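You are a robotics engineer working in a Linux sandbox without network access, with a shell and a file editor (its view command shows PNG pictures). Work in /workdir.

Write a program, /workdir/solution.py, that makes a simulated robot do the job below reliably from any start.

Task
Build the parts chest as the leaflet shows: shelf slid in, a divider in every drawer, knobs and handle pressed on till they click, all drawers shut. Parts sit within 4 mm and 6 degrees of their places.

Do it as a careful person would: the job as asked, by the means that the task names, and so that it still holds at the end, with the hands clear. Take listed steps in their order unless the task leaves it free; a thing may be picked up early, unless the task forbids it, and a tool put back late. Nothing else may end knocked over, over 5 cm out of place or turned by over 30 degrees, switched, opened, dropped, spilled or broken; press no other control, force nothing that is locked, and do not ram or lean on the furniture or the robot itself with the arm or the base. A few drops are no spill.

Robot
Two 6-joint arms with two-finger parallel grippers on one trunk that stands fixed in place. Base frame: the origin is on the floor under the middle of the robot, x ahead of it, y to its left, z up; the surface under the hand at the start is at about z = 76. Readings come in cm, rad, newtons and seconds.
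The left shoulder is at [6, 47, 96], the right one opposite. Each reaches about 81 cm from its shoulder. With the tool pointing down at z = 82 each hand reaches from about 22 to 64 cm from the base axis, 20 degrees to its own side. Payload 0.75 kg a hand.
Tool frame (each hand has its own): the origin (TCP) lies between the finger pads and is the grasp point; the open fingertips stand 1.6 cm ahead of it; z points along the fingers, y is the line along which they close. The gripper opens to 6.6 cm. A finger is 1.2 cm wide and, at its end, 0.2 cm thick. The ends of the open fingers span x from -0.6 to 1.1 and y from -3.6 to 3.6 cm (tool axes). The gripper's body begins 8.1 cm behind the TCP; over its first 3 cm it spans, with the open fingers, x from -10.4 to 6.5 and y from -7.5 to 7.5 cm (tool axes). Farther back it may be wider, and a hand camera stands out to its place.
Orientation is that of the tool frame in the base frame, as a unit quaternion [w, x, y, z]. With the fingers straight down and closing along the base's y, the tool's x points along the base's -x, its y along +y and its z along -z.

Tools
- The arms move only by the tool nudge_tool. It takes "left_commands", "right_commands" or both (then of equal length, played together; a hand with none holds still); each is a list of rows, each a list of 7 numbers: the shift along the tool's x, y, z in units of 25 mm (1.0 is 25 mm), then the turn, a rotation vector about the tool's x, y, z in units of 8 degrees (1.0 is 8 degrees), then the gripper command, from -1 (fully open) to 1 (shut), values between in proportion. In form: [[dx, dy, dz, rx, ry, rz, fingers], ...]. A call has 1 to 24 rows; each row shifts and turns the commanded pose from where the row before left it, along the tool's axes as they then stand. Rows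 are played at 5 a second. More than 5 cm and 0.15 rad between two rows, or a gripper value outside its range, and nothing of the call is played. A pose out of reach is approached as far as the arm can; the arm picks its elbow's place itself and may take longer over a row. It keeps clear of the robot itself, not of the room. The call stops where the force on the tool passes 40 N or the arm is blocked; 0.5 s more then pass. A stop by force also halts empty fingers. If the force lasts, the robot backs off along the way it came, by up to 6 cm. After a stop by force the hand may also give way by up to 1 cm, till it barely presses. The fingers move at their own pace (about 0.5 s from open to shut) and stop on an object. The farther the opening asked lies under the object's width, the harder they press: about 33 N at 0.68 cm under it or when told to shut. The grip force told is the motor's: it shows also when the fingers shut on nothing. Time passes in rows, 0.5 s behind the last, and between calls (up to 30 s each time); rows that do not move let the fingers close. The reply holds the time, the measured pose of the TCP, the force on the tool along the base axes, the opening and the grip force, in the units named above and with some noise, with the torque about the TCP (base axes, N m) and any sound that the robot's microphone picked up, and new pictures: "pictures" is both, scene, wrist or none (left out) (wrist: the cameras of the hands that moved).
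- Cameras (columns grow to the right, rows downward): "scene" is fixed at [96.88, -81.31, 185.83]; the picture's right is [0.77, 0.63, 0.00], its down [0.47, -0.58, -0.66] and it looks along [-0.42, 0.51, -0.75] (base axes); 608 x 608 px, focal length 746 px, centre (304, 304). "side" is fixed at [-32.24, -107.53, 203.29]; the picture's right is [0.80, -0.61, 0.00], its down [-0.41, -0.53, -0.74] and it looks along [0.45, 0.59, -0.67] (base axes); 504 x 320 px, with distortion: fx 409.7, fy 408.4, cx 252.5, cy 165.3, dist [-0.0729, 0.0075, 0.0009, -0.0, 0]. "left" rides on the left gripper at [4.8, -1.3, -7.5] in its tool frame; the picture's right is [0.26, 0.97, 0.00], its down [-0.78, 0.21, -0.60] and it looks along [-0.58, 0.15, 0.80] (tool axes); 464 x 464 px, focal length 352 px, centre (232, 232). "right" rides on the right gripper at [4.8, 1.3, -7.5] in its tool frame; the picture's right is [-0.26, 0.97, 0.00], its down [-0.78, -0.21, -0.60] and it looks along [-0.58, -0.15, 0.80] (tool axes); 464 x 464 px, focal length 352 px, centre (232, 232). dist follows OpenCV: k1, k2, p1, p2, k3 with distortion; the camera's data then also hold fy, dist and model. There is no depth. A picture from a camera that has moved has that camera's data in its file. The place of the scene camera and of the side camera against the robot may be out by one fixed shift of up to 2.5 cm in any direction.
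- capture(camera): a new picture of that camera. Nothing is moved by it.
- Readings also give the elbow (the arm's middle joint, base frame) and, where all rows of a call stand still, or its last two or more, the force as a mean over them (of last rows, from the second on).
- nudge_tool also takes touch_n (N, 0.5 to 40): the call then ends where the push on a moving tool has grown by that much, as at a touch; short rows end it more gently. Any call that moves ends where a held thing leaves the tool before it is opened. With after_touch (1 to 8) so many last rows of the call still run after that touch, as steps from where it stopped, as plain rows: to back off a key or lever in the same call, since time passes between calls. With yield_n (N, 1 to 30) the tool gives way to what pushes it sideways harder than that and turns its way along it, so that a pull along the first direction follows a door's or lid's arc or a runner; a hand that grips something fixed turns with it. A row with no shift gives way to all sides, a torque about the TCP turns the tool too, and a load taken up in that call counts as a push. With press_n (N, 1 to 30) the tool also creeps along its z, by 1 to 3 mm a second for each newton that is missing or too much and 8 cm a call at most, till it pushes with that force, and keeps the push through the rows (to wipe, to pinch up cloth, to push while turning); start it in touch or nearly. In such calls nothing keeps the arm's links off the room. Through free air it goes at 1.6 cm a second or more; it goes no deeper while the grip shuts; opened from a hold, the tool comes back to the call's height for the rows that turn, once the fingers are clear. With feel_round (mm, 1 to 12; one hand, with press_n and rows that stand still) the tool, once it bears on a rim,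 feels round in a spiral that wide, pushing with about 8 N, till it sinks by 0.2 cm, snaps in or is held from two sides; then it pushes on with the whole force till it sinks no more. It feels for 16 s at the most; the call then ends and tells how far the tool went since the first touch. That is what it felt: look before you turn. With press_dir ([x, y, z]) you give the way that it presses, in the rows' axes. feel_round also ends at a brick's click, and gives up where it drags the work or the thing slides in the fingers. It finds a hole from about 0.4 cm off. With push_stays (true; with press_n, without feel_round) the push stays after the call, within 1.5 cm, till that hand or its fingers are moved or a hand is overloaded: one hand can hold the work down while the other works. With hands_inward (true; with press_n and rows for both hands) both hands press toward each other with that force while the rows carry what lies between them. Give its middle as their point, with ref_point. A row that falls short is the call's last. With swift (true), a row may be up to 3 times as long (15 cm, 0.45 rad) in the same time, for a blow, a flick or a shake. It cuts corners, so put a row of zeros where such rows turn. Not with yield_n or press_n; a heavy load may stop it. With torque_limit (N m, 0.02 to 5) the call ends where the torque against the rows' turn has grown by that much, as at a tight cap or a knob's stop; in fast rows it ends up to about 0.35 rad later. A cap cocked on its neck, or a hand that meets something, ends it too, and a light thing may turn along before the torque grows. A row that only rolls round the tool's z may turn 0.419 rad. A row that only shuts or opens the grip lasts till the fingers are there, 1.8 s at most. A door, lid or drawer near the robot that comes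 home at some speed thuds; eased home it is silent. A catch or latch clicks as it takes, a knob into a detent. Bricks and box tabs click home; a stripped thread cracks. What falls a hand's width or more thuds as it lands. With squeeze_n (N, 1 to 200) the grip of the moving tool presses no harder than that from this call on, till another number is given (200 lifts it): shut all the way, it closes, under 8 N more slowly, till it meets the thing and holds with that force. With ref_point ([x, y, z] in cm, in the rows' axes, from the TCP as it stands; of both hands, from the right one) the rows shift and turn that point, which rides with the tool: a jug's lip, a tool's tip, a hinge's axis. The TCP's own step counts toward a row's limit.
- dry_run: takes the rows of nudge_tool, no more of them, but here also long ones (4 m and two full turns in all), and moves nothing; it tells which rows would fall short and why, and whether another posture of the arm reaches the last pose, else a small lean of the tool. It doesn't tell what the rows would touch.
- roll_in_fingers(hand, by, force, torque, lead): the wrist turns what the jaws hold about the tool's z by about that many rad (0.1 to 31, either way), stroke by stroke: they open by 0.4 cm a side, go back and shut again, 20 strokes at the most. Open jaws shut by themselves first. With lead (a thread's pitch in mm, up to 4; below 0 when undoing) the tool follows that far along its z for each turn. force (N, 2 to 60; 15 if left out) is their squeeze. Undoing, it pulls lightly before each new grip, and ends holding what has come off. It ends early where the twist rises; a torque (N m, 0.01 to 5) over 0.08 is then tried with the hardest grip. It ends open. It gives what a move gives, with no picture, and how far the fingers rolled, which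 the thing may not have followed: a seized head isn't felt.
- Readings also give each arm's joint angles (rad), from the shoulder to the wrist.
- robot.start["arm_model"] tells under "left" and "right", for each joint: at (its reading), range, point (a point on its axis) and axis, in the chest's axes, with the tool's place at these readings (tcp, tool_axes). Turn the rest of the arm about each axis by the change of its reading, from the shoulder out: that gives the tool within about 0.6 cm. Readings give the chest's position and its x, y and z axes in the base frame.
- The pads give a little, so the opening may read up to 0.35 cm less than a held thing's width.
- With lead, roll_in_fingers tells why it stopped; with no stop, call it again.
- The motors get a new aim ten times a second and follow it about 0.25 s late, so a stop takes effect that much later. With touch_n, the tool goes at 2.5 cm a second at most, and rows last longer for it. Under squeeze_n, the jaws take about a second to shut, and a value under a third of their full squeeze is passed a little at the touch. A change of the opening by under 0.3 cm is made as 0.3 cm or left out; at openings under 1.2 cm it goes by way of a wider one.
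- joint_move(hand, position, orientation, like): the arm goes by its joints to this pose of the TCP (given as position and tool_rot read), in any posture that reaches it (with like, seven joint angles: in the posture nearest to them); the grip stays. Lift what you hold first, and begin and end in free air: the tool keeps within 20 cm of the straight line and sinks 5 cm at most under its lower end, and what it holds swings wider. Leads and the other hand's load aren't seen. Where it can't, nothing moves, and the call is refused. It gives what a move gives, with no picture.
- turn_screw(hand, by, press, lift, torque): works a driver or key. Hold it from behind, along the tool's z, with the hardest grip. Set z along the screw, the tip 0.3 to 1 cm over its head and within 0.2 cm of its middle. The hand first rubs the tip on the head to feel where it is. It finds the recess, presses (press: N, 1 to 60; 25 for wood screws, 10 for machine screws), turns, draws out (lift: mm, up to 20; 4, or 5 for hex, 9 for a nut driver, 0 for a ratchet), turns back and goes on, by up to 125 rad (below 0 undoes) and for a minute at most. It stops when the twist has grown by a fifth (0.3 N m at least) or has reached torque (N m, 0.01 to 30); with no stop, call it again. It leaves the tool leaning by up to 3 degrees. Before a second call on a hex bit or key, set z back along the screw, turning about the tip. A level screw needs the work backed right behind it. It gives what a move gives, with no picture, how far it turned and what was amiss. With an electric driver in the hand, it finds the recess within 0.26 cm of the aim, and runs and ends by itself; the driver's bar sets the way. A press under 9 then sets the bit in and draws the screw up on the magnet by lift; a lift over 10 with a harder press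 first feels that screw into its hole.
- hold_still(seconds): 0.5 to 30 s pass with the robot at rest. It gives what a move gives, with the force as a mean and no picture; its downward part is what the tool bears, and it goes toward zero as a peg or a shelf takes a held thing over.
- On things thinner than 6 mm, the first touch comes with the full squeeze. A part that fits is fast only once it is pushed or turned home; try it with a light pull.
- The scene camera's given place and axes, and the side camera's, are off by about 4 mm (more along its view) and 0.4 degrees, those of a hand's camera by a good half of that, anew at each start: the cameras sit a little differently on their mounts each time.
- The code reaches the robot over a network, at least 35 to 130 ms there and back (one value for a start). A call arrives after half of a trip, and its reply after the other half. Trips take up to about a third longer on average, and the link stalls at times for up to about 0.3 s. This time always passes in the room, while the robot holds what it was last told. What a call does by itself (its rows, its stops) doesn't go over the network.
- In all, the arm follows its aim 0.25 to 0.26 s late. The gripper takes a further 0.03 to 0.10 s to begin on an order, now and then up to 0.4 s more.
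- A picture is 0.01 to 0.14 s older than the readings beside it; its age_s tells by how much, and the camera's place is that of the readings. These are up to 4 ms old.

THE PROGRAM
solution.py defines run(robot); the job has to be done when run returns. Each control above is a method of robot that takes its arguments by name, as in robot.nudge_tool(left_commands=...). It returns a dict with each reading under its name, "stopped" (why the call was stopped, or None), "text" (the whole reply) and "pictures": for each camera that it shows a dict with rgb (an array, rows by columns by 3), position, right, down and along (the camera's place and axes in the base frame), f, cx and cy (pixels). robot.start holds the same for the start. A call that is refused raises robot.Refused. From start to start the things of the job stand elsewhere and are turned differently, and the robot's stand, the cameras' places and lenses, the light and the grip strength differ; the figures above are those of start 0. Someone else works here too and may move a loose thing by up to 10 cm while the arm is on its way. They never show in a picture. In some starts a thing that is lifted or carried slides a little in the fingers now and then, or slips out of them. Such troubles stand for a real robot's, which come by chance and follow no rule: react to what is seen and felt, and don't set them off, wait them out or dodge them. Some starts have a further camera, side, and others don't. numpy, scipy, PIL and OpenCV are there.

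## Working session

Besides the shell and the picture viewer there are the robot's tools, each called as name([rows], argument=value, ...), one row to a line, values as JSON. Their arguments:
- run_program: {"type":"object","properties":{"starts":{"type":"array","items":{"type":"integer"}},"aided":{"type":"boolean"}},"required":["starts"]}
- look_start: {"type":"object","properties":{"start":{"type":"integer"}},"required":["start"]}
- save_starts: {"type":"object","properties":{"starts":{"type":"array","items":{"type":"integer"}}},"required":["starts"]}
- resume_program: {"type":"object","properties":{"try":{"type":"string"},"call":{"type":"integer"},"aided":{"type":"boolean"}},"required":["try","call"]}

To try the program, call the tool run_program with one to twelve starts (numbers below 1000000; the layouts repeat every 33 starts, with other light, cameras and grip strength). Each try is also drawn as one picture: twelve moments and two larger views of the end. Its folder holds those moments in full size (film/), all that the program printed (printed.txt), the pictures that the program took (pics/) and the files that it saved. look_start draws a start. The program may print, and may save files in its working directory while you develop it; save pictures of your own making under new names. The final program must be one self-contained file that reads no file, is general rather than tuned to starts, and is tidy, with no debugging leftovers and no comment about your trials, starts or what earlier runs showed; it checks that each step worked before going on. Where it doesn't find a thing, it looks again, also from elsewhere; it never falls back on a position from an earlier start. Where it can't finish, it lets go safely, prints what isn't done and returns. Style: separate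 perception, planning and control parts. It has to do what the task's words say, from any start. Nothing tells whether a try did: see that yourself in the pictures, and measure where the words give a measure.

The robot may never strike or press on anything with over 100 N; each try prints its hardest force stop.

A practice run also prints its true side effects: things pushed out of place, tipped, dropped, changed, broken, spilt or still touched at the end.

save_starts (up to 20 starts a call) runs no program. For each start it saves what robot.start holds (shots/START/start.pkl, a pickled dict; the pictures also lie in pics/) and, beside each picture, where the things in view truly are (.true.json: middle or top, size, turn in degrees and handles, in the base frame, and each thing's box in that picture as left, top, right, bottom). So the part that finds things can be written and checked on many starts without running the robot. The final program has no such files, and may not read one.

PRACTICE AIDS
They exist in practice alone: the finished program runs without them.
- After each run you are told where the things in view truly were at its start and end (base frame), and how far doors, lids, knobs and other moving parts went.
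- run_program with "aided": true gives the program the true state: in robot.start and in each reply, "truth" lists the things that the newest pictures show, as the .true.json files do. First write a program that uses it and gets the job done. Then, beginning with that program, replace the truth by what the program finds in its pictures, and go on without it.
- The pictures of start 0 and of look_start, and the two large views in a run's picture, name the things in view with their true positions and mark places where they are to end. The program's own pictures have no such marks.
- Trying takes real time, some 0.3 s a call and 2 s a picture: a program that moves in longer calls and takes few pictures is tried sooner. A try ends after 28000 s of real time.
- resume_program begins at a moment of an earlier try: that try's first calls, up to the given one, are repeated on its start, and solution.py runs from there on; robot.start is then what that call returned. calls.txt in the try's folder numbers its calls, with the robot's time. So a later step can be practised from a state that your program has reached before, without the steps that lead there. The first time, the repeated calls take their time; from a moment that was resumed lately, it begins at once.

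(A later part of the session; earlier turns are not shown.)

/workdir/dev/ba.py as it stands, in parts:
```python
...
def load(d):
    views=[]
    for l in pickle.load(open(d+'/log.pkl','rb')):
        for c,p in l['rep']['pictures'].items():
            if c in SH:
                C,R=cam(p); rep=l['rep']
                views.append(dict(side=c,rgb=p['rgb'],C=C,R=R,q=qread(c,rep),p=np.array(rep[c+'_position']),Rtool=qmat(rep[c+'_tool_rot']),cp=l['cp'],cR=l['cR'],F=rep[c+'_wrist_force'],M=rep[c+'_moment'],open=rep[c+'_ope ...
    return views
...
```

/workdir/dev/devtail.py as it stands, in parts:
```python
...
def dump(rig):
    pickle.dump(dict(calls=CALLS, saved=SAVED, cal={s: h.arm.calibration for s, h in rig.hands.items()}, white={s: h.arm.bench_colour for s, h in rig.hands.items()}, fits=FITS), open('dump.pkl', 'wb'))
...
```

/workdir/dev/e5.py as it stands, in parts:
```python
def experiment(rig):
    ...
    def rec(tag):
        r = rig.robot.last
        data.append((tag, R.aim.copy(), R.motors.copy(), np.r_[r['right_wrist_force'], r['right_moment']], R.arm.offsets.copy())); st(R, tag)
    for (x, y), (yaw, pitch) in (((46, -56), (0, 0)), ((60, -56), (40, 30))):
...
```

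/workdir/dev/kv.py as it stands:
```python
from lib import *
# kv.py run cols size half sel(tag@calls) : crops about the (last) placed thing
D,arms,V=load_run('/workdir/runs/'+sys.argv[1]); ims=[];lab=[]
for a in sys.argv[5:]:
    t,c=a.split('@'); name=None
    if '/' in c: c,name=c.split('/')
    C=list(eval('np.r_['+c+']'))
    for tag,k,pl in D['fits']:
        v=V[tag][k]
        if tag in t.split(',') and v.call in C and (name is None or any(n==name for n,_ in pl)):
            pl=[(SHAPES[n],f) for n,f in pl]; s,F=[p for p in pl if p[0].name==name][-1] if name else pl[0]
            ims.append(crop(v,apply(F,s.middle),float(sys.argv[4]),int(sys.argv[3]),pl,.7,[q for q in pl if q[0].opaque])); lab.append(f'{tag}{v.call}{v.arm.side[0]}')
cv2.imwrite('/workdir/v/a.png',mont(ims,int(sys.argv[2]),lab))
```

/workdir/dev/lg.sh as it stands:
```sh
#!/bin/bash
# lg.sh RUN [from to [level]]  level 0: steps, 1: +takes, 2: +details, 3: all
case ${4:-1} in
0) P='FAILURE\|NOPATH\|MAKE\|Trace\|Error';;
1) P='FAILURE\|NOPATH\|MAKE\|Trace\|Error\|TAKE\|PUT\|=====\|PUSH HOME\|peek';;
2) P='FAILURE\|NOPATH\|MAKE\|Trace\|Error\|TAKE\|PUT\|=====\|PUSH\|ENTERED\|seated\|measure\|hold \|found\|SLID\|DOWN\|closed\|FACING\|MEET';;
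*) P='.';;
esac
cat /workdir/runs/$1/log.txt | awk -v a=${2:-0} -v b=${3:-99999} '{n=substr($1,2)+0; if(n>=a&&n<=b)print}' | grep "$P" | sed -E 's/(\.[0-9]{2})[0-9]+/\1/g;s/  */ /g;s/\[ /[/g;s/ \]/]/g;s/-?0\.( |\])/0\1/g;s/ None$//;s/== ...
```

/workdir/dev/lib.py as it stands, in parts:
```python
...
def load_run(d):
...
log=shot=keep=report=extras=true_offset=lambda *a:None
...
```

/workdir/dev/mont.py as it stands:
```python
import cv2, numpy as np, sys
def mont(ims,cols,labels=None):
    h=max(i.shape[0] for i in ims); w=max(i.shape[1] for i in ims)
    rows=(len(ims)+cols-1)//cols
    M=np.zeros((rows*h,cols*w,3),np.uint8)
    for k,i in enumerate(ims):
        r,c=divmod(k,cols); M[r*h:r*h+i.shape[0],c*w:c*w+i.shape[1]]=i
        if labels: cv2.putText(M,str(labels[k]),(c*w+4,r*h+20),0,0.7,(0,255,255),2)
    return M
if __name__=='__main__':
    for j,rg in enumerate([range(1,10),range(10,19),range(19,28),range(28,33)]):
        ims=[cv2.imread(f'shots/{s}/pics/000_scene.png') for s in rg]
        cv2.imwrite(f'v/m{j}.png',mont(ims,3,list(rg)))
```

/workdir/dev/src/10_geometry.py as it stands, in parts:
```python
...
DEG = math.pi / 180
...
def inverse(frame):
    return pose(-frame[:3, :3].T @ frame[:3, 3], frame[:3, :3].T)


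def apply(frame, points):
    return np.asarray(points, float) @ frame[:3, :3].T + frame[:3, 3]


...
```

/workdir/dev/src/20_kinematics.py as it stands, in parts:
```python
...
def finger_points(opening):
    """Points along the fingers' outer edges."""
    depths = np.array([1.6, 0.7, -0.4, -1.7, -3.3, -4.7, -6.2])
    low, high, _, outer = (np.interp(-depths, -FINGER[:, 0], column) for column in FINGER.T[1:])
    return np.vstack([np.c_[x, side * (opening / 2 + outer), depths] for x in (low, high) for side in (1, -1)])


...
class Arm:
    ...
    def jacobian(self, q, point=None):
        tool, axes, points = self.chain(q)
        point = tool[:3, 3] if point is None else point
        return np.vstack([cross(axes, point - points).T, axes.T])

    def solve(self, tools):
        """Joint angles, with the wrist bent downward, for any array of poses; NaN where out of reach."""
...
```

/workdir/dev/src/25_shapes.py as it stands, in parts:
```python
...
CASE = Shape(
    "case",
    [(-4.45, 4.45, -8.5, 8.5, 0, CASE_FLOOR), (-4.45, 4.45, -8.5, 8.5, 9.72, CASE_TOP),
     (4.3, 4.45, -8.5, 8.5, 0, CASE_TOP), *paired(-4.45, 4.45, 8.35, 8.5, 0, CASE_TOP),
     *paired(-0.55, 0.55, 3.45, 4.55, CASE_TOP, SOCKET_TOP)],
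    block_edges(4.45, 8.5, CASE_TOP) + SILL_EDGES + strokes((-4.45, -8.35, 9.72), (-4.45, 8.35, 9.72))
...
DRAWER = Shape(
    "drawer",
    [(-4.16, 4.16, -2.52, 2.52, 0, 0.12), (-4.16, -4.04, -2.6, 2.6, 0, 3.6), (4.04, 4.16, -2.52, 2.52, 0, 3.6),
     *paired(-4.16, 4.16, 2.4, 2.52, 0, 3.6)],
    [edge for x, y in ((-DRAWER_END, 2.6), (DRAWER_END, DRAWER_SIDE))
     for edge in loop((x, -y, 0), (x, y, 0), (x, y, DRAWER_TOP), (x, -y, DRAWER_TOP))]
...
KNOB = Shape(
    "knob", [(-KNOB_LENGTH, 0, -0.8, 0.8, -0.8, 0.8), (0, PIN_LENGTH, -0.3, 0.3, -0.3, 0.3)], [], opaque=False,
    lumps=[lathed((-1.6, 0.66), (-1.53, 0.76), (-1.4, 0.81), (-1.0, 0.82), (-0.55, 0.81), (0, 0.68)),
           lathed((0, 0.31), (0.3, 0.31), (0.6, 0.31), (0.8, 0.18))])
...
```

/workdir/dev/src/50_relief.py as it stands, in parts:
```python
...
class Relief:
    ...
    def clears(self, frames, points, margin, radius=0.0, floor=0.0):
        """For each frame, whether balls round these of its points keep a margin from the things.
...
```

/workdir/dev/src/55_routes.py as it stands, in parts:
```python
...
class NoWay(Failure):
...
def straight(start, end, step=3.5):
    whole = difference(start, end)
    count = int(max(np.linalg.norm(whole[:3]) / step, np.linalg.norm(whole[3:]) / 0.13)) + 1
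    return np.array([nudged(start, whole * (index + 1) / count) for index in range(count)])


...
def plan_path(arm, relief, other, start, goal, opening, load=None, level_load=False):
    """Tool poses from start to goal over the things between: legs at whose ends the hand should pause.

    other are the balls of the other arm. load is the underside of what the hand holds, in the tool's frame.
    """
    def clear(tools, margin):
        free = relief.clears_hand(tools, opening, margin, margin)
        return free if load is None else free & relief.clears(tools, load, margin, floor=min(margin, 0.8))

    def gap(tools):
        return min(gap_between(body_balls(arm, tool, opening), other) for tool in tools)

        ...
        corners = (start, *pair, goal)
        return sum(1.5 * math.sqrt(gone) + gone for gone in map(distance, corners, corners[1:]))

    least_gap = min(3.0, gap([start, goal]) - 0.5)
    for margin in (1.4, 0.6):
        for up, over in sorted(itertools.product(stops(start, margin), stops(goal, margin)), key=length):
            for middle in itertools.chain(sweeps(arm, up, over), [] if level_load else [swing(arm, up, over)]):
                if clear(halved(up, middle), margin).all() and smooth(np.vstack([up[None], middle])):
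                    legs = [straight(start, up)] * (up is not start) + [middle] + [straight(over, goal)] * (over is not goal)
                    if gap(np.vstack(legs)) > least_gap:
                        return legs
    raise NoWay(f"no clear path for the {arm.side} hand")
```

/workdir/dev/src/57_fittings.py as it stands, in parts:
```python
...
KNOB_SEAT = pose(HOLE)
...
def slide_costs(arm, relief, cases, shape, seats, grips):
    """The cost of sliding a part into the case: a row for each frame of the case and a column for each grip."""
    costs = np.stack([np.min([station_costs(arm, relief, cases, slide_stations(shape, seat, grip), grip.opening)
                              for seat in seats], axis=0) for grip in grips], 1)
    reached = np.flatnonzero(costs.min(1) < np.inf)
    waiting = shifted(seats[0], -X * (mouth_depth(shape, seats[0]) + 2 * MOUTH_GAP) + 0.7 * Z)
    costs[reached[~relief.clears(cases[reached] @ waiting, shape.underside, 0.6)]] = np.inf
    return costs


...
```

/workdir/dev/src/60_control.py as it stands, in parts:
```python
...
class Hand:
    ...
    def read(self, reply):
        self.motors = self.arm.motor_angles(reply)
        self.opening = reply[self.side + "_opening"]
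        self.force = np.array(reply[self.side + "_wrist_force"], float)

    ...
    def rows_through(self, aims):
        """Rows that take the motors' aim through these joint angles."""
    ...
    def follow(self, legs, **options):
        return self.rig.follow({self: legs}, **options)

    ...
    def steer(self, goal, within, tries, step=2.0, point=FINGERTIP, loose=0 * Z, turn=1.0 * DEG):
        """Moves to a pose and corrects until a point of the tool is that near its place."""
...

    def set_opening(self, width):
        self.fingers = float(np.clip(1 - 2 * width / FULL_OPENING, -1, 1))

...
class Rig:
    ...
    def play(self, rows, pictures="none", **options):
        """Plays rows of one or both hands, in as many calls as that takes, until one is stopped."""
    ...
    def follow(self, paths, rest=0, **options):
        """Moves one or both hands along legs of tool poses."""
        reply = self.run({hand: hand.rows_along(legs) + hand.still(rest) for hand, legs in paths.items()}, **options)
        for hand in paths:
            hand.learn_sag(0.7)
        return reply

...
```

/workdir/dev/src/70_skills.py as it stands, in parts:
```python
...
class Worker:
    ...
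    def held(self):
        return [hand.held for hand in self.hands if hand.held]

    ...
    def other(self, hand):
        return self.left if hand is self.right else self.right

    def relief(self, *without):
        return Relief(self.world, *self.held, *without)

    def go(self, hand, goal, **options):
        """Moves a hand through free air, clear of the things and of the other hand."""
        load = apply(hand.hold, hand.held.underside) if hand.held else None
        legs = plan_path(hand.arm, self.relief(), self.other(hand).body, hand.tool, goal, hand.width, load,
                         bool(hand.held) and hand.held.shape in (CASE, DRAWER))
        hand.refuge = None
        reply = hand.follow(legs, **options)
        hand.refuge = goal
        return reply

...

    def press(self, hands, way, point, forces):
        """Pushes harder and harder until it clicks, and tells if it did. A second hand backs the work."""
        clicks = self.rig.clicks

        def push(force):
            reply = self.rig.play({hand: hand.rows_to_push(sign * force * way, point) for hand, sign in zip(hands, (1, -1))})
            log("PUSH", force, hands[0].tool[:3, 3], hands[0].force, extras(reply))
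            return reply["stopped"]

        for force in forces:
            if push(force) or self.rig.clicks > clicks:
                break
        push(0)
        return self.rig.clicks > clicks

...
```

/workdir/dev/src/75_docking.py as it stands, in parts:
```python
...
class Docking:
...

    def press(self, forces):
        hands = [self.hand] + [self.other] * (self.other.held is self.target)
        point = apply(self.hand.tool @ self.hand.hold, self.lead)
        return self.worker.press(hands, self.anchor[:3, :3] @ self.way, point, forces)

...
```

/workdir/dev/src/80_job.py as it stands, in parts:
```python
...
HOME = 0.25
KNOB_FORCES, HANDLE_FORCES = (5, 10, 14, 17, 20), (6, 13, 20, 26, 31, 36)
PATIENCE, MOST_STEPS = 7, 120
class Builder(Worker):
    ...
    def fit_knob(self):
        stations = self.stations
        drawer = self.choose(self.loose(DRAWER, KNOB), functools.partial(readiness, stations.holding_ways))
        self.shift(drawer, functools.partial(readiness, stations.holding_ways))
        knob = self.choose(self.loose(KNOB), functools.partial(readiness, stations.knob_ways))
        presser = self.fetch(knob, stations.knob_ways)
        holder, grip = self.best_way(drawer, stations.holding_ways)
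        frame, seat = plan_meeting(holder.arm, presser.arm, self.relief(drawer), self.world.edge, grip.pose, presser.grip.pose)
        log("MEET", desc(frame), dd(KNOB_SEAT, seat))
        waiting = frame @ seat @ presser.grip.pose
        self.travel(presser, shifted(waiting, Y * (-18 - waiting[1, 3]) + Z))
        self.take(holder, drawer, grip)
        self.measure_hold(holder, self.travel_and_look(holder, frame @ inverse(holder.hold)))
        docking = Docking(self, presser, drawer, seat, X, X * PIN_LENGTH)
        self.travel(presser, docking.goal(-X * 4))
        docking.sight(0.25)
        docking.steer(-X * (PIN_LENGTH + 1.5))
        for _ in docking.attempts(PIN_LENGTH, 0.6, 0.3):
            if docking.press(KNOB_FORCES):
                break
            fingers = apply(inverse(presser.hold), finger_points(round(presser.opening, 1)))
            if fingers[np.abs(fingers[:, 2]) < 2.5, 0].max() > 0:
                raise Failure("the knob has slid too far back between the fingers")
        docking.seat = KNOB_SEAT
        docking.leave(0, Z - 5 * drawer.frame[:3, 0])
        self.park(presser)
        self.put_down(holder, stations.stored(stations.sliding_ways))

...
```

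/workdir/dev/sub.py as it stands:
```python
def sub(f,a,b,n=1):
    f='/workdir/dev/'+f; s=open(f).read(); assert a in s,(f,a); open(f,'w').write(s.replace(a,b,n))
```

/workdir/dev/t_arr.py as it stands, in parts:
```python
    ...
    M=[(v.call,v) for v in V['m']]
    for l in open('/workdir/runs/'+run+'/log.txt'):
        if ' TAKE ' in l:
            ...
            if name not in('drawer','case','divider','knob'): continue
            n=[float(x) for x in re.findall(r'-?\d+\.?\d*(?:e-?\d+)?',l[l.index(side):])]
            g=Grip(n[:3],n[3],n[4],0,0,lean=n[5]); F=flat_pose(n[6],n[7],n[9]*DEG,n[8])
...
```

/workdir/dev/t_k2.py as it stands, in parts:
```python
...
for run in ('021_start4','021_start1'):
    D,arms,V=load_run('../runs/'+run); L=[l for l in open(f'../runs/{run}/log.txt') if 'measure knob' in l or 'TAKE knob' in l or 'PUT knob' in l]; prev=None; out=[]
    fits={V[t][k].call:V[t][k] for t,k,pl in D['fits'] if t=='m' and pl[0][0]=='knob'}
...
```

```bash
cd /workdir/dev; python3 - <<'E'
from sub import sub
sub('src/55_routes.py','''    """Tool poses from start to goal over the things between: legs at whose ends the hand should pause.

''','''    """Tool poses from start to goal over the things between: the legs in free air, and those that go on among things.

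''')
sub('src/55_routes.py','''                    legs = [straight(start, up)] * (up is not start) + [middle] + [straight(over, goal)] * (over is not goal)
                    if gap(np.vstack(legs)) > least_gap:
                        return legs''','''                    crossing = [straight(start, up)] * (up is not start) + [middle]
                    landing = [straight(over, goal)] * (over is not goal)
                    if gap(np.vstack(crossing + landing)) > least_gap:
                        return crossing, landing''')
sub('src/70_skills.py','''        legs = plan_path(hand.arm, self.relief(), self.other(hand).body, hand.tool, goal, hand.width, load,
                         bool(hand.held) and hand.held.shape in (CASE, DRAWER))
        hand.refuge = None
        reply = hand.follow(legs, **options)
''','''        crossing, landing = plan_path(hand.arm, self.relief(), self.other(hand).body, hand.tool, goal, hand.width, load,
                                      bool(hand.held) and hand.held.shape in (CASE, DRAWER))
        hand.refuge = None
        if landing:
            hand.follow(crossing)
            hand.steer(crossing[-1][-1], 0.3, 1, turn=2 * DEG)
        reply = hand.follow(landing or crossing, **options)
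''')
sub('src/57_fittings.py','''    costs[reached[~relief.clears(cases[reached] @ waiting, shape.underside, 0.6)]] = np.inf''','''    load = np.vstack([shape.underside] + [apply(KNOB_SEAT, KNOB.underside)] * (shape is DRAWER))
    costs[reached[~relief.clears(cases[reached] @ waiting, load, 0.8)]] = np.inf''')
E
grep -n "plan_path" *.py | head; python3 - <<'E'
import pickle,glob
for d in sorted(glob.glob('/workdir/runs/022*')):
    D=pickle.load(open(d+'/dump.pkl','rb'))
    print(d[-10:],[(i+1,r['stopped'][:30]) for i,(n,k,r) in enumerate(D['calls']) if r['stopped']],[(i+1,l[7:]) for i,(n,k,r) in enumerate(D['calls']) for l in r['text'].splitlines() if 'heard' in l and 'snap' not in l])
E
W=150 ./lg.sh 022_start10 660 730 3 | grep -v "trust\|sighting"
```

```text
devtail.py:19:_pp = plan_path
devtail.py:20:def plan_path(arm, relief, other, start, goal, opening, load=None, level_load=False):
sim.py:33:_pp=plan_path
sim.py:43:G['plan_path']=pp; CUR=[0]
022_start1 [] []
22_start10 [(713, 'stopped in row 3 (left hand): ')] []
22_start11 [] []
22_start15 [] []
22_start27 [] []
022_start4 [] []
663 steer [-1.43 0.39 0.38]
664 SIGHT knob lead [-3.04 0.39 0.4] rot [0.2 -0.56 -1.46] ERR [-19.03 -8.34 4.44]
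666 steer [-0.06 -0.05 0.05]
668 SIGHT knob lead [-0.23 -0.02 -0.04] rot [-0.55 0.32 -0.05] ERR [-16.21 -8.77 4.04]
668 ENTERED 0.57 of 0.6 [-0.02 -0.04]
669 PUSH 5 [41.64 -4.01 85.26] [-8.3 -8.2 0.1] []
670 PUSH 10 [41.72 -3.93 85.31] [-3.5 -7.8 0.6] []
671 PUSH 14 [41.73 -3.94 85.33] [-13.2 -16.6 -0.6] []
672 PUSH 17 [41.74 -3.94 85.33] [-6.9 -13.3 1.9] []
673 PUSH 20 [41.75 -3.93 85.34] [-8.2 -14.7 0.9] []
674 PUSH 0 [41.64 -3.88 85.26] [-3. -1.2 0.7] []
676 SIGHT knob lead [-1.75 -0.31 -0.03] rot [-0.24 -0.98 1.25] ERR [-17.84 -9.02 3.8]
682 steer [-0.07 0.03 0.08]
683 SIGHT knob lead [-1.76 0.16 0.09] rot [0.21 0.11 0.21] ERR [-17.86 -8.56 3.91]
686 steer [-0.07 0.02 0.05]
688 SIGHT knob lead [-0.63 0.11 -0.05] rot [-0.04 0.24 -0.5] ERR [-16.41 -8.66 3.71]
688 ENTERED 0.17 of 0.6 [0.11 -0.05]
690 SIGHT knob lead [-1.6 0.21 0.13] rot [-0.05 -0.34 -0.31] ERR [-17.34 -8.42 3.96]
693 steer [0.04 -0.01 0.01]
694 SIGHT knob lead [-1.53 -0.14 0.02] rot [-0.15 0.11 0.21] ERR [-17.37 -8.81 3.83]
695 steer [-0.03 0.05 0]
697 SIGHT knob lead [-0.57 -0.13 -0.1] rot [0.26 0.67 0.07] ERR [-16.15 -8.84 3.74]
697 ENTERED 0.23 of 0.6 [-0.13 -0.1]
699 SIGHT knob lead [-1.61 -0.26 -0.04] rot [0.01 -0.39 0.16] ERR [-17.26 -9.02 3.75]
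702 steer [-0.04 0.04 -0.01]
703 SIGHT knob lead [-1.63 0.04 0.12] rot [0.04 -0.05 -0.24] ERR [-17.31 -8.68 3.95]
706 steer [-0.07 0.02 0.01]
708 SIGHT knob lead [-0.27 -0.05 0.03] rot [0.04 0.12 0.52] ERR [-15.98 -8.74 3.83]
708 ENTERED 0.53 of 0.6 [-0.05 0.03]
709 PUSH 5 [41.9 -3.66 85.24] [-6.1 -8.3 0.9] []
710 PUSH 10 [41.98 -3.64 85.23] [-3.7 -8.9 0.6] []
711 PUSH 14 [41.98 -3.61 85.23] [-9.7 -14.7 1.3] []
712 PUSH 17 [41.94 -3.63 85.23] [-10.9 -17.3 1.6] []
713 PUSH 20 [41.88 -3.65 85.21] [-1. -2. -1.8] ['stopped in row 3 (left hand): the arm was blocked; the commanded pose is now the measured one']
714 PUSH 0 [41.89 -3.65 85.21] [-1.9 -1.6 0.3] []
716 SIGHT knob lead [-1.39 -0.15 0.25] rot [-0.54 -1.5 0.78] ERR [-17.49 -8.71 3.79]
719 steer [0.04 0.06 0.05]
720 SIGHT knob lead [-1.66 0.03 -0.15] rot [-0.13 0.28 -0.08] ERR [-17.75 -8.57 3.4]
722 steer [0.02 -0.02 0.01]
724 SIGHT knob lead [-0.65 -0.07 -0.4] rot [-0.28 1.23 -0.19] ERR [-16.46 -8.7 3.1]
724 ENTERED 0.15 of 0.6 [-0.07 -0.4]
725 FAILURE the knob does not go in fit_knob>attempts cpu47 w660
727 PUT knob [37.55 -14. 76.8 -30 0]
728 hold knob [-0.07 0.02 0.01 0.06 0.88 0.03] 0.94 32 1
```

```bash
cd /workdir/dev; W=150 ./lg.sh 022_start10 630 664 3 | grep -v "trust"; python3 kv.py 022_start10 6 190 2.2 o,w@662,664,668,676,683,688,697,703,708,716,720,724/knob; sed -n 28,45p sim.py
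```

```text
630 sighting knob left [0 0 0 0 0 0] 0.0 0
630 sighting drawer left [0.03 0 0 -0.07 -0.19 0.05] 0.8 81
630 sighting knob right [-0.03 0.01 -0.02 0.05 0.82 0.15] 0.95 32
630 sighting drawer right [-0.05 -0.03 0.02 0.05 0.49 1.4] 0.94 54
630 SIGHT knob lead [-4.1 0.41 0.12] rot [-0.29 -0.53 -0.35] ERR [-19.86 -8.28 4.41]
635 steer [0.07 0.04 0.03]
636 sighting knob left [0 0 0 0 0 0] 0.0 0
636 sighting drawer left [0 0.01 -0.01 0.19 -0.08 -0.32] 0.81 81
636 sighting knob right [0.01 0.02 -0.03 0.19 0.59 0.63] 0.94 32
636 sighting drawer right [-0.16 0.01 0.01 0.46 0.19 0.43] 0.91 48
636 SIGHT knob lead [-2.21 0.09 0.03] rot [-0.2 0.08 -0.01] ERR [-17.95 -8.61 4.36]
643 steer [-0.06 0.16 0.02]
644 sighting knob left [0 0 0 0 0 0] 0.0 0
644 sighting drawer left [0.02 0.01 0 -0.04 -0.03 -0.13] 0.82 81
644 sighting knob right [0.03 0.01 -0.03 0.14 0.74 0.62] 0.97 32
644 sighting drawer right [-0.08 0.01 0.06 0.41 -0.02 0.3] 0.95 46
644 SIGHT knob lead [-1.6 0.18 0.01] rot [0.15 0.61 0.1] ERR [-17.43 -8.57 4.35]
649 steer [0.01 0.01 -0.04]
651 sighting knob left [0 0 0 0 0 0] 0.0 0
651 sighting drawer left [-0.03 -0.01 -0.01 -0.22 0.11 -0.25] 0.84 81
651 sighting knob right [-0.01 0 0 0.04 0.31 0.43] 0.93 32
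651 sighting drawer right [-0.05 -0.01 0.01 0.1 0.18 0.18] 0.88 39
651 SIGHT knob lead [-0.18 -0.08 0.01] rot [0.13 0.1 0.22] ERR [-15.95 -8.94 4.27]
651 ENTERED 0.62 of 0.6 [-0.08 0.01]
652 PUSH 5 [41.72 -4.09 85.19] [-6.7 -8.2 1.6] []
653 PUSH 10 [41.69 -4.05 85.21] [-12.1 -13.1 0.2] []
654 PUSH 14 [41.72 -4.03 85.21] [-9.1 -14.2 0.3] []
655 PUSH 17 [41.73 -4.02 85.21] [-12.8 -18.5 0.3] []
656 PUSH 20 [41.74 -4.01 85.21] [-10.5 -17.5 0.4] []
657 PUSH 0 [41.74 -4.02 85.13] [-5.2 -3.1 2.] []
659 sighting knob left [0 0 0 0 0 0] 0.0 0
659 sighting drawer left [-0.06 0 0.07 -0.06 1.44 -0.17] 0.84 81
659 sighting knob right [-0.07 0.01 0.08 0.08 -0.54 -0.02] 0.95 32
659 sighting drawer right [-0.11 0.02 0.03 0.05 0.96 0.07] 0.94 40
659 SIGHT knob lead [-0.03 0.04 -0.06] rot [0.07 -2.21 2.21] ERR [-17.36 -8.58 4.06]
663 steer [-1.43 0.39 0.38]
664 sighting knob left [0 0 0 0 0 0] 0.0 0
664 sighting drawer left [0.02 0 0.01 -0.18 0.1 0] 0.86 81
664 sighting knob right [-0.04 0.01 0.04 0.01 -0.1 -0.08] 0.97 32
664 sighting drawer right [-0.05 0.03 0.06 0.26 0.39 0.41] 0.92 53
664 SIGHT knob lead [-3.04 0.39 0.4] rot [0.2 -0.56 -1.46] ERR [-19.03 -8.34 4.44]
    def blockers(s,*a): return []
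def sight(s,spread):
    s.follow_target(); s.part.frame=s.hand.tool@s.hand.hold; return []
Docking.sight=sight
G['fit_seated']=lambda part,*a:distance(part.frame,part.seat)-.01
_pp=plan_path
def pp(arm,relief,other,start,goal,opening,load=None,level_load=False):
    try: return _pp(arm,relief,other,start,goal,opening,load,level_load)
    except NoWay:
        def info(T):
            c=[m for m in (1.4,.6,0,-.5) if relief.clears_hand(T[None],opening,max(m,0),m)[0] and (load is None or relief.clears(T[None],load,max(m,0),floor=min(m,.8))[0])]
            return f'p{T[:3,3].round(0)} z{T[:3,2].round(1)} q{arm.solve(T).round(1)} clear{c[:1]} gap{gap_between(body_balls(arm,T,opening),other):.0f}'
        LOG.append(f'NOPATH {arm.side} load{load is not None} o{opening:.1f}\nNOPATH  '+info(start)+'\nNOPATH  '+info(goal))
        pickle.dump((arm,relief,other,start,goal,opening,load,level_load),open(f'/workdir/v/np{CUR[0]}_{sum(l.startswith("NOPATH") for l in LOG)}.pkl','wb')) if 0 else None
        raise
G['plan_path']=pp; CUR=[0]
def run(d):
    LOG.clear(); n=int(d.split('start')[-1]); w,arms=world_of(d)
```

View /workdir/v/a.png

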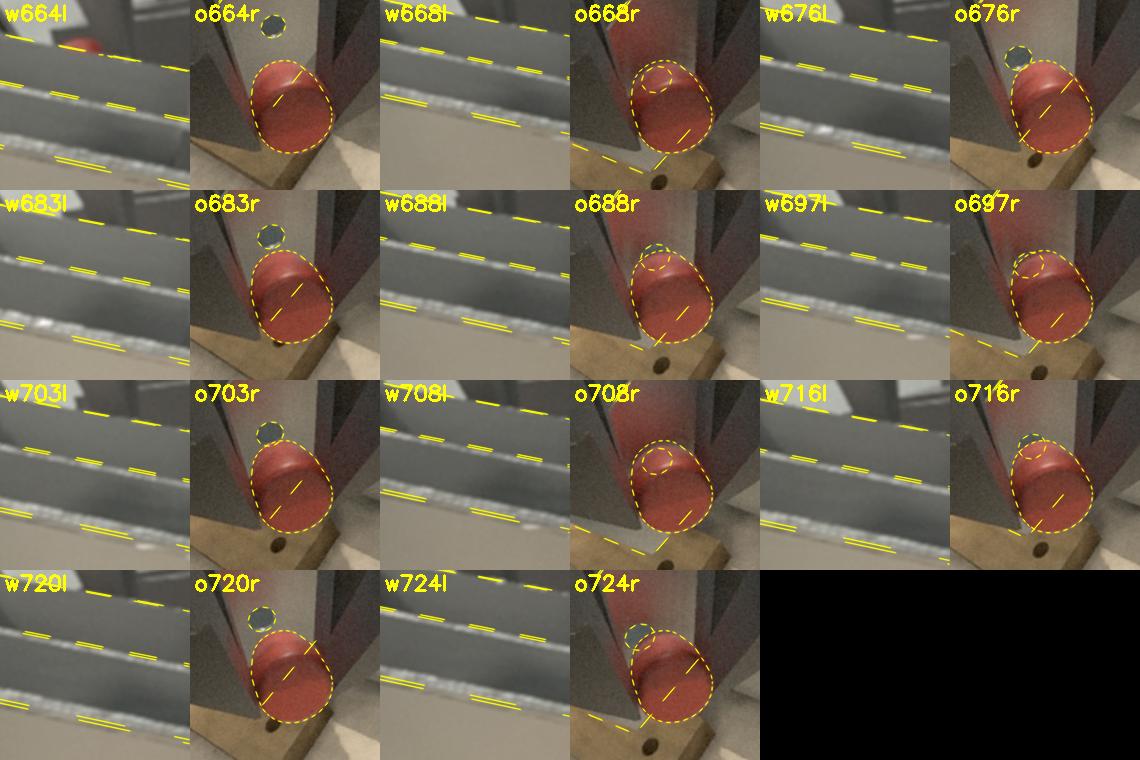

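```bash
cd /workdir/dev; cat > t_press.py <<'E'
from lib import *
import re
for run in sys.argv[1:]:
    D,arms,V=load_run('/workdir/runs/'+run); L=open('/workdir/runs/'+run+'/log.txt').read().splitlines(); print(run)
    O=[(V['o'][k],pl) for t,k,pl in D['fits'] if t=='o' and pl[-1][0]=='knob']
    for i,l in enumerate(L):
        if 'TAKE knob' in l: tk=l.split(']')[2].split()[:2]
        if 'MEET' in l: mt=re.findall(r'-?\d+\.?\d*',l); mt=[mt[4],mt[5],mt[9]]
        if 'PUSH 5 ' in l:
            c=int(l[1:l.index(']')]); P=[]
            for m in L[i:]:
                if 'PUSH' not in m: break
                P.append(m)
            v,pl=[o for o in O if o[0].call<c][-1]; hold=inverse(v.tool)@pl[-1][1]
            f=apply(inverse(hold),finger_points(1.5)); e=[x for x in L[:i] if 'SIGHT' in x][-1]
            s=[m.split()[2] for m in P if 'snap' in m]
            F=[np.array(D['calls'][int(m[1:m.index(']')])-1][2]['right_wrist_force'])@pl[0][1][:3,0] for m in P]
            print(' ',c,tk,mt,'tip',f[np.abs(f[:,2])<2.5,0].max().round(2),re.sub(r'\s+',' ',e[e.index('lead'):e.index('ERR')]),'snap',s,np.round(F,0))
E
python3 t_press.py 022_start{4,27,1,10,15,11}
```

```text
022_start4
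  516 ['0', '22'] ['60.', '22.5', '45.'] tip -0.13 lead [-0.35 -0.05 -0.06] rot [ 0.18 -0.04 -0.15]  snap ['17'] [-15. -18. -17. -15.  -7.]
  569 ['0', '22'] ['60.', '22.5', '45.'] tip -0.43 lead [-0.24 0.05 -0.05] rot [ 0.08 0.29 -0.09]  snap ['17'] [-13. -11. -11. -13.  -2.]
  617 ['0', '22'] ['60.', '22.5', '45.'] tip -0.31 lead [-0.27 -0.04 -0.19] rot [ 0.02 -0.05 0.04]  snap ['14'] [-12. -16. -20.  -9.]
  690 ['0', '22'] ['60.', '22.5', '45.'] tip -0.37 lead [-0.4 -0.02 -0.07] rot [-0.44 0.11 0.13]  snap ['17'] [-13. -13. -10. -18.   0.]
  780 ['0', '22'] ['60.', '22.5', '45.'] tip -0.2 lead [-0.24 0.12 -0.06] rot [-0.01 0.31 -0.01]  snap ['17'] [-15. -15. -16. -22.  -4.]
  871 ['0', '22'] ['60.', '22.5', '45.'] tip -0.4 lead [-0.22 0.08 -0.07] rot [-0.14 0.06 -0.86]  snap ['17'] [-10. -18. -14. -20.  -7.]
022_start27
  647 ['0', '22'] ['75.', '0.', '-45.'] tip -0.46 lead [-0.38 -0.03 0.04] rot [-0.33 -0.8 0.5 ]  snap ['14'] [ -7. -12. -18.  -6.]
  722 ['0', '22'] ['75.', '0.', '-45.'] tip -0.54 lead [-0.34 -0.04 0. ] rot [-0.42 1. 0.82]  snap ['17'] [-11. -12. -23. -27.   0.]
  857 ['0', '22'] ['75.', '0.', '-45.'] tip -0.51 lead [-0.42 0.08 0.08] rot [ 0.27 0.19 -0.23]  snap ['17'] [ -8. -14. -20. -26.  -8.]
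  928 ['0', '22'] ['75.', '0.', '-45.'] tip -0.36 lead [-0.41 -0.1 -0.09] rot [0.36 0.18 0.18]  snap ['14'] [ -9. -17. -12.   3.]
  1052 ['0', '22'] ['75.', '0.', '-45.'] tip -0.37 lead [-0.33 -0.17 0.02] rot [ 0.11 -0.26 0.14]  snap ['17'] [ -6.  -5. -10. -24.  -7.]
  1155 ['0', '22'] ['75.', '0.', '-45.'] tip -0.29 lead [-0.4 -0.1 -0.08] rot [ 0.01 -0.05 0.25]  snap ['14'] [-10. -13. -20.  -7.]
022_start1
  567 ['0', '22'] ['60.', '22.5', '45.'] tip -0.39 lead [-0.15 0.07 -0.01] rot [-0.02 0.22 0.14]  snap ['17'] [-15.  -9. -12. -18.   1.]
  628 ['0', '22'] ['60.', '22.5', '45.'] tip -0.34 lead [-0.29 -0.02 -0.03] rot [ 0.19 0.05 -0.34]  snap ['14'] [-13. -18. -10.  -7.]
  687 ['0', '22'] ['60.', '22.5', '45.'] tip -0.35 lead [-0.31 0.05 0. ] rot [-0.01 0.34 -0.31]  snap ['14'] [-10. -11. -18.   3.]
  761 ['0', '22'] ['60.', '22.5', '45.'] tip -0.44 lead [-0.2 -0. -0.05] rot [-0.24 0.24 0.28]  snap ['14'] [ -9. -16. -19.  -7.]
  828 ['0', '22'] ['60.', '22.5', '45.'] tip -0.33 lead [-0.24 0.06 -0.15] rot [-0.02 0.65 0.22]  snap ['14'] [ -6.  -4. -13.  -2.]
  911 ['0', '22'] ['75.', '0.', '-45.'] tip -0.42 lead [-0.21 0.04 0. ] rot [ 0.29 0.68 -0.35]  snap ['14'] [ -6. -12. -14.   1.]
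022_start10
  543 ['0', '22'] ['60.', '22.5', '45.'] tip -0.3 lead [-0.22 0.05 -0.11] rot [-0.08 0.33 -0.06]  snap ['14'] [-13. -13. -15.  -7.]
  592 ['0', '22'] ['60.', '22.5', '45.'] tip -0.36 lead [-0.28 0.15 -0.11] rot [ 0.07 1.2 -0.17]  snap ['17'] [ -6. -14. -16. -18.  -5.]
  652 ['0', '22'] ['60.', '22.5', '45.'] tip -0.38 lead [-0.18 -0.08 0.01] rot [0.13 0.1 0.22]  snap [] [-10. -17. -17. -22. -20.  -5.]
  669 ['0', '22'] ['60.', '22.5', '45.'] tip -0.3 lead [-0.23 -0.02 -0.04] rot [-0.55 0.32 -0.05]  snap [] [-11.  -9. -21. -15. -17.  -3.]
  709 ['0', '22'] ['60.', '22.5', '45.'] tip -0.09 lead [-0.27 -0.05 0.03] rot [0.04 0.12 0.52]  snap [] [-10. -10. -18. -20.  -2.  -2.]
  803 ['0', '22'] ['60.', '22.5', '45.'] tip -0.35 lead [-0.17 0.18 -0.24] rot [-0.16 1.63 0.04]  snap ['14'] [-14. -17. -18.   1.]
  872 ['0', '22'] ['60.', '22.5', '45.'] tip -0.34 lead [-0.31 0.09 -0.07] rot [0.07 0.28 0.14]  snap ['17'] [ -8. -14. -20. -21.  -2.]
  1057 ['0', '22'] ['60.', '22.5', '45.'] tip -0.4 lead [-0.25 0.09 -0.11] rot [-0.34 0.95 0.27]  snap ['17'] [-11. -12. -21. -20.  -1.]
  1319 ['0', '22'] ['75.', '0.', '-45.'] tip -0.37 lead [-0.27 0.05 0.03] rot [ 0.03 -0.57 -0.07]  snap ['17'] [-13. -11. -17. -20.   3.]
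022_start15
  477 ['0', '22'] ['60.', '22.5', '45.'] tip -0.32 lead [-0.49 0.01 -0.14] rot [-0.43 0.13 -0.65]  snap ['17'] [-13. -11. -17. -25.  -2.]
  554 ['0', '22'] ['60.', '22.5', '45.'] tip -0.32 lead [-0.22 0.14 -0.09] rot [-0.03 0.1 0.29]  snap ['17'] [ -7.  -6.  -9. -18.  -1.]
  618 ['0', '22'] ['60.', '22.5', '45.'] tip -0.22 lead [-0.18 0.06 -0.06] rot [-0.13 0.06 0.07]  snap ['14'] [-10.  -9. -19.   0.]
  700 ['0', '22'] ['60.', '22.5', '45.'] tip -0.59 lead [-0.14 0.09 -0.1 ] rot [-0.08 0.88 -0.23]  snap ['17'] [ -9. -12. -16. -22.   1.]
  772 ['0', '22'] ['60.', '22.5', '45.'] tip -0.58 lead [-0.33 0.16 -0.1 ] rot [ 0.07 0.71 -0.17]  snap ['17'] [-13.  -8. -17. -14.  -5.]
  867 ['0', '22'] ['60.', '22.5', '45.'] tip -0.41 lead [-0.24 0.07 -0.1 ] rot [0.13 0.56 0.27]  snap ['17'] [-12. -11. -22. -14.  -3.]
022_start11
  803 ['0', '22'] ['60.', '22.5', '45.'] tip -0.28 lead [-0.25 0.05 -0.03] rot [-0.15 0.27 -0.24]  snap ['14'] [ -6. -14. -21.  -3.]
  982 ['0', '22'] ['120.', '22.5', '-45.'] tip -0.28 lead [-0.22 0.06 -0.01] rot [0.25 0.16 0.53]  snap ['14'] [ -5. -10. -15.   0.]
  1068 ['0', '22'] ['120.', '22.5', '-45.'] tip -0.28 lead [-0.46 -0.01 -0.06] rot [-0.25 -0.02 -0.04]  snap ['14'] [ -5. -11. -14.  -2.]
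  1158 ['0', '22'] ['120.', '22.5', '-45.'] tip -0.34 lead [-0.39 0.03 -0.09] rot [-0.21 -0.3 -0.33]  snap ['14'] [ -6. -11. -11.  -0.]
  1304 ['0', '22'] ['120.', '22.5', '-45.'] tip -0.5 lead [-0.16 0.02 0.01] rot [0.06 0.19 0.65]  snap ['14'] [ -7. -10. -14.  -1.]
```

```bash
cd /workdir/dev; python3 - <<'E'
import pickle
D=pickle.load(open('/workdir/runs/022_start10/dump.pkl','rb'))
print([i+1 for i,(n,k,r) in enumerate(D['calls']) if 'snap' in r['text']])
for i in list(range(649,665)):
    r=D['calls'][i-1][2]; print(i,r['left_position'],r['left_wrist_force'],r['right_position'],r['right_wrist_force'],r['right_opening'])
E
python3 kv.py 022_start10 4 280 2.2 o@592,651,659,803/knob;  W=150 ./lg.sh 022_start10 600 1060 1 | grep "TAKE\|FAIL\|PUT"
```

```text
[545, 595, 805, 875, 1060, 1322]
649 [45.79, 3.36, 85.24] [-4.0, 2.6, 0.8] [40.93, -5.12, 84.24] [2.4, 1.2, -3.3] 1.54
650 [45.8, 3.36, 85.24] [-3.0, 1.8, 0.6] [41.48, -4.35, 84.33] [-6.6, -6.4, -0.1] 1.54
651 [45.8, 3.36, 85.24] [-1.9, 2.0, 0.4] [41.48, -4.34, 84.32] [-7.4, -7.0, 0.7] 1.54
652 [45.8, 3.23, 85.32] [-2.2, 7.5, 0.3] [41.51, -4.17, 84.38] [-6.7, -8.2, 1.6] 1.54
653 [45.73, 3.19, 85.35] [1.1, 9.2, 0.6] [41.48, -4.12, 84.39] [-12.1, -13.1, 0.2] 1.54
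654 [45.74, 3.17, 85.36] [2.2, 13.5, 1.6] [41.51, -4.1, 84.39] [-9.1, -14.2, 0.3] 1.54
655 [45.75, 3.16, 85.36] [7.9, 14.7, 0.6] [41.52, -4.09, 84.39] [-12.8, -18.5, 0.3] 1.54
656 [45.76, 3.15, 85.36] [9.8, 15.8, 0.3] [41.53, -4.08, 84.39] [-10.5, -17.5, 0.4] 1.54
657 [45.8, 3.28, 85.29] [-3.8, 2.4, -0.3] [41.53, -4.09, 84.33] [-5.2, -3.1, 2.0] 1.54
658 [44.84, 2.3, 85.41] [-4.3, -2.1, 1.5] [40.36, -5.16, 84.52] [8.9, 11.5, -4.8] 1.54
659 [44.84, 2.3, 85.42] [-3.0, -2.3, 1.5] [40.35, -5.18, 84.53] [8.5, 10.6, -4.3] 1.54
660 [45.87, 3.35, 85.27] [-0.2, 0.1, 0.0] [39.81, -6.78, 84.72] [7.2, 6.5, -3.5] 1.54
661 [45.87, 3.36, 85.26] [0.1, 0.8, 1.0] [39.72, -6.7, 84.71] [6.7, 4.9, -2.2] 1.54
662 [45.87, 3.36, 85.26] [0.4, 0.3, 0.1] [39.6, -6.64, 84.7] [1.3, 0.9, -2.2] 1.54
663 [45.86, 3.36, 85.25] [-0.5, 0.9, 0.7] [39.59, -6.5, 84.74] [3.1, 1.8, -2.6] 1.54
664 [45.86, 3.37, 85.24] [-0.7, -0.1, 1.1] [39.6, -6.43, 84.77] [3.5, 2.6, -2.3] 1.54
605 TAKE knob right [-0.95 0 -0.41] 0 22 0.0 [44.5 -7.75 76.8 35.07 0]
614 TAKE drawer left [2.6 0 1.4] 180 42 0.0 [53.51 44.2 76. 90.95 0]
725 FAILURE the knob does not go in fit_knob>attempts cpu47 w660
727 PUT knob [37.55 -14. 76.8 -30 0]
732 PUT drawer [57.55 34. 76. 120 0]
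761 TAKE knob right [-0.95 0 -0.41] 0 22 0.0 [38.09 -13.11 76.8 -26.17 0]
773 TAKE drawer left [2.6 0 1.4] 180 42 0.0 [41.65 41.57 76. -120.88 0]
809 PUT drawer [43.55 38. 76. 60 0]
814 TAKE knob right [-1.1 0 -0.6] 180 0 0.0 [45.14 -40.63 76.8 176.34 0]
826 PUT knob [45.55 -40 76.8 90 0]
831 TAKE knob right [-0.95 0 -0.41] 0 22 0.0 [46.04 -40.16 76.8 90.93 0]
842 TAKE drawer left [2.6 0 1.4] 180 42 0.0 [57.24 34.27 76. 120.79 0]
879 PUT drawer [53.55 38. 76. 90 0]
884 TAKE knob left [-1.25 0 -0.41] 180 22 0.0 [43.79 14.03 76.8 159.82 0]
896 PUT knob [39.55 16. 76.8 60 0]
901 TAKE knob right [-0.84 0 -0.28] 0 40 0.0 [40.03 15.6 76.8 58.73 0]
917 TAKE drawer left [2.6 0 1.4] 180 42 0.0 [53.65 23.61 76. -119. 0]
950 FAILURE the drawer is not seen where it was fit_knob>attempts>sight cpu57 w853
952 PUT knob [37.55 -14. 76.8 -30 0]
958 PUT drawer [57.55 22. 76. -150 0]
988 TAKE knob right [-0.95 0 -0.41] 0 22 0.0 [37.8 -14.21 76.8 -30.22 0]
998 TAKE drawer left [2.6 0 1.4] 180 42 0.0 [58.15 22.98 76. -156.37 0]
```

View /workdir/v/a.png

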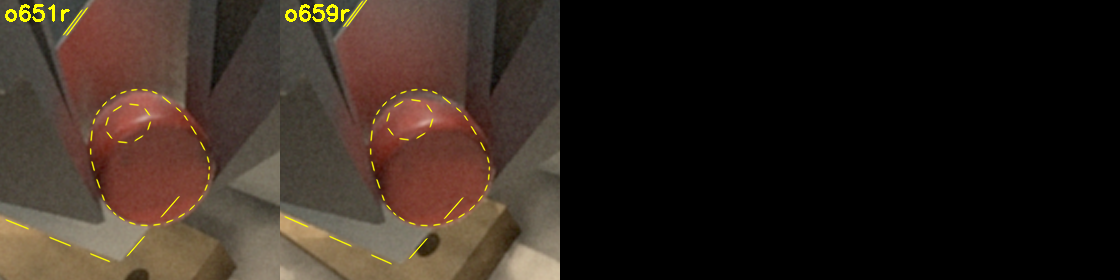

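```bash
cd /workdir/dev; python3 - <<'E'
from sub import sub
sub('src/60_control.py','''    def set_opening(''','''    def rows_to_twist(self, turn, point):
        """Rows that turn the tool to and fro about a point."""
        change = np.linalg.solve(self.arm.jacobian(self.q, point), np.r_[0, 0, 0, turn])
        return self.rows_through([self.aim + change * share for share in (0.5, 1, 0, -1, 0, 1, 0, -1, -0.5, 0)])

    def set_opening(''')
sub('src/70_skills.py','''    def press(self, hands, way, point, forces):
        """Pushes harder and harder until it clicks, and tells if it did. A second hand backs the work."""''','''    def press(self, hands, way, point, forces, twist=0.0):
        """Pushes harder and harder until it clicks, and tells if it did. A second hand backs the work.

        If that does not do it, a twist under the load may free a pin that binds.
        """''')
sub('src/70_skills.py','''                break
        push(0)''','''                break
        else:
            if twist:
                self.rig.play({hands[0]: hands[0].rows_to_twist(twist * way, point)})
                log("PUSH twist", self.rig.clicks > clicks)
        push(0)''')
sub('src/75_docking.py','''    def press(self, forces):''','''    def press(self, forces, twist=0.0):''')
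sub('src/75_docking.py','''point, forces)''','''point, forces, twist)''')
sub('src/80_job.py','''docking.press(KNOB_FORCES)''','''docking.press(KNOB_FORCES, 5 * DEG)''')
sub('src/80_job.py','''(5, 10, 14, 17, 20)''','''(7, 13, 16.5, 19)''')
E
W=150 ./lg.sh 022_start10 917 1003 3 | grep -v "trust\|knob left\|confirm"; grep -h "confirm \(rest\|long\|short\|rack\)\|found \(rest\|long\|short\|rack\)" /workdir/runs/022_start10/log.txt | sed -E 's/  */ /g' | awk 'NR<=14' | cut -c1-90;  python3 kv.py 022_start10 4 280 7 o,w@940:951
```

```text
917 TAKE drawer left [2.6 0 1.4] 180 42 0.0 [53.65 23.61 76. -119. 0]
918 measure drawer [53.8 23.71 76. -119.05 0.32] [-0.16 0.09 0 0 -0.32 -0.04] 0.92 89
922 measure drawer [53.81 23.69 76.04 -119.04 0.3] [0 0.02 0.04 -0.03 -0.3 0] 0.92 87
928 at grip [0.02 0.08 0.22 -0.08 -0.15 0.17]
929 closed 5.09
930 hold drawer [0.01 -0.05 0.08 -0.16 -0.28 0.63] 0.88 81 1
932 hold drawer [-0.63 -0.02 0.88 -0.27 -2.3 0.75] 0.61 39 6
934 sighting drawer left [-0.01 -0.02 0.13 -2.41 0.29 -0.2] 0.61 35
934 sighting knob right [-0.12 0.01 0.05 0.02 -1.45 0.08] 1.0 28
934 sighting drawer right [0.05 0.14 -0.62 0.11 -6.81 -0.38] 0.67 38
934 SIGHT knob lead [-3.76 0.13 1.51] rot [0.53 4.82 -2.33] ERR [0.82 0.02 -3.43]
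937 steer [0.02 0.05 -0.01]
938 sighting drawer left [0.03 -0.04 -0.05 -1.27 -0.1 0.18] 0.48 23
938 sighting knob right [-0.04 0 0.04 0.01 -0.99 -0.05] 1.0 28
938 sighting drawer right [-0.08 0.13 -0.37 -0.1 -2.25 -0.85] 0.6 38
938 SIGHT knob lead [-2.14 -0.18 0.61] rot [0.31 1.75 -0.57] ERR [0.71 -0.13 -3.09]
945 steer [0.05 0.07 0.05]
946 sighting drawer left [0.08 0.02 -0.07 1.03 -0.82 0.1] 0.57 23
946 sighting knob right [0.01 0.02 -0.01 0 -0.58 0.53] 1.0 28
946 sighting drawer right [-0.03 0.21 -0.28 0.35 1.17 -0.74] 0.48 36
946 SIGHT knob lead [-1.67 0.08 0.08] rot [-0.57 -0.09 0.16] ERR [0.59 -0.16 -3.]
948 steer [-0.04 0.02 -0.04]
950 sighting drawer left [0 -0.03 -0.01 -0.33 -0.91 0.04] 0.49 23
950 sighting knob right [-0.02 -0.01 0.03 -0.1 -0.55 -0.11] 1.0 28
950 sighting drawer right [0.02 0.32 -0.44 -0.41 2.71 -1.81] 0.45 39
950 FAILURE the drawer is not seen where it was fit_knob>attempts>sight cpu57 w853
952 PUT knob [37.55 -14. 76.8 -30 0]
954 hold knob [0.22 0.02 -0.03 -0.03 1.82 0.55] 0.96 27 1
958 measure knob [37.79 -14.22 76.86 -30.72 0.02] [0.16 -0.06 0.06 0.02 0 -0.69] 1.0 32
958 PUT drawer [57.55 22. 76. -150 0]
961 hold drawer [-0.03 -0.01 -1.09 1.44 0.38 0.21] 0.56 27 6
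965 measure drawer [58.19 22.98 76. -154.8 0.02] [-0.14 -0.68 0 0.02 0 -5.59] 0.94 28
988 = fitting a knob cpu59 w903
988 TAKE knob right [-0.95 0 -0.41] 0 22 0.0 [37.8 -14.21 76.8 -30.22 0]
989 measure knob [37.82 -14.18 76.79 -27.66 0.01] [0.01 0.04 -0.01 0 0.01 2.56] 1.0 38
993 measure knob [37.79 -14.2 76.8 -28.77 0.01] [-0.02 -0.03 0 0 0.01 -1.11] 1.0 36
995 at grip [-0.02 0.11 -0.06 -0.47 -0.05 -0.04]
996 closed 1.54
997 hold knob [-0.05 0.01 0.13 0.13 -1.29 -0.29] 0.97 33 1
997 MEET [44.55 0 82.5 60 22.5] [0 0 0 45. 0 0]
998 TAKE drawer left [2.6 0 1.4] 180 42 0.0 [58.15 22.98 76. -156.37 0]
999 measure drawer [58.33 22.92 76. -156.61 0.5] [-0.14 0.13 0 0 -0.5 -0.24] 0.9 89
1003 measure drawer [58.35 22.94 76.01 -156.61 0.44] [-0.02 -0.01 0.01 -0.01 -0.44 0] 0.9 89
[20] found long strip [ 42.91 -23.14 76. 0.12 0. ] None
[20] found rack [ 51.91 -24.77 76. 0.02 0. ] None
[20] found short strip [41.18 5.34 76. 0.29 0. ] None
[20] found rest [ 63.6 -26.3 76. -5. 0. ] None
[759] confirm long strip [ 0. 0. 0. 0. 0. -0.02] 0.98 211
[759] confirm rack [-0.02 -0.36 0. 0. 0. 0.58] 0.82 253
[759] confirm short strip [ 0.04 -0.03 0. 0. 0. -0. ] 0.99 153
[759] confirm rest [ 0.2 -0.19 0. 0. 0. 2.36] 0.89 116
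[986] confirm long strip [ 0.01 0.02 0. 0. 0. -0.13] 0.97 214
[986] confirm rack [0. 0.01 0. 0. 0. 0. ] 0.84 245
[986] confirm short strip [-0.03 0.02 0. 0. 0. -0.01] 0.99 151
[986] confirm rest [0. 0. 0. 0. 0. 0.01] 0.86 117
[1144] confirm long strip [-0. -0. 0. 0. 0. -0.02] 0.98 213
[1144] confirm rack [ 0. 0. 0. 0. 0. -0.02] 0.84 246
```

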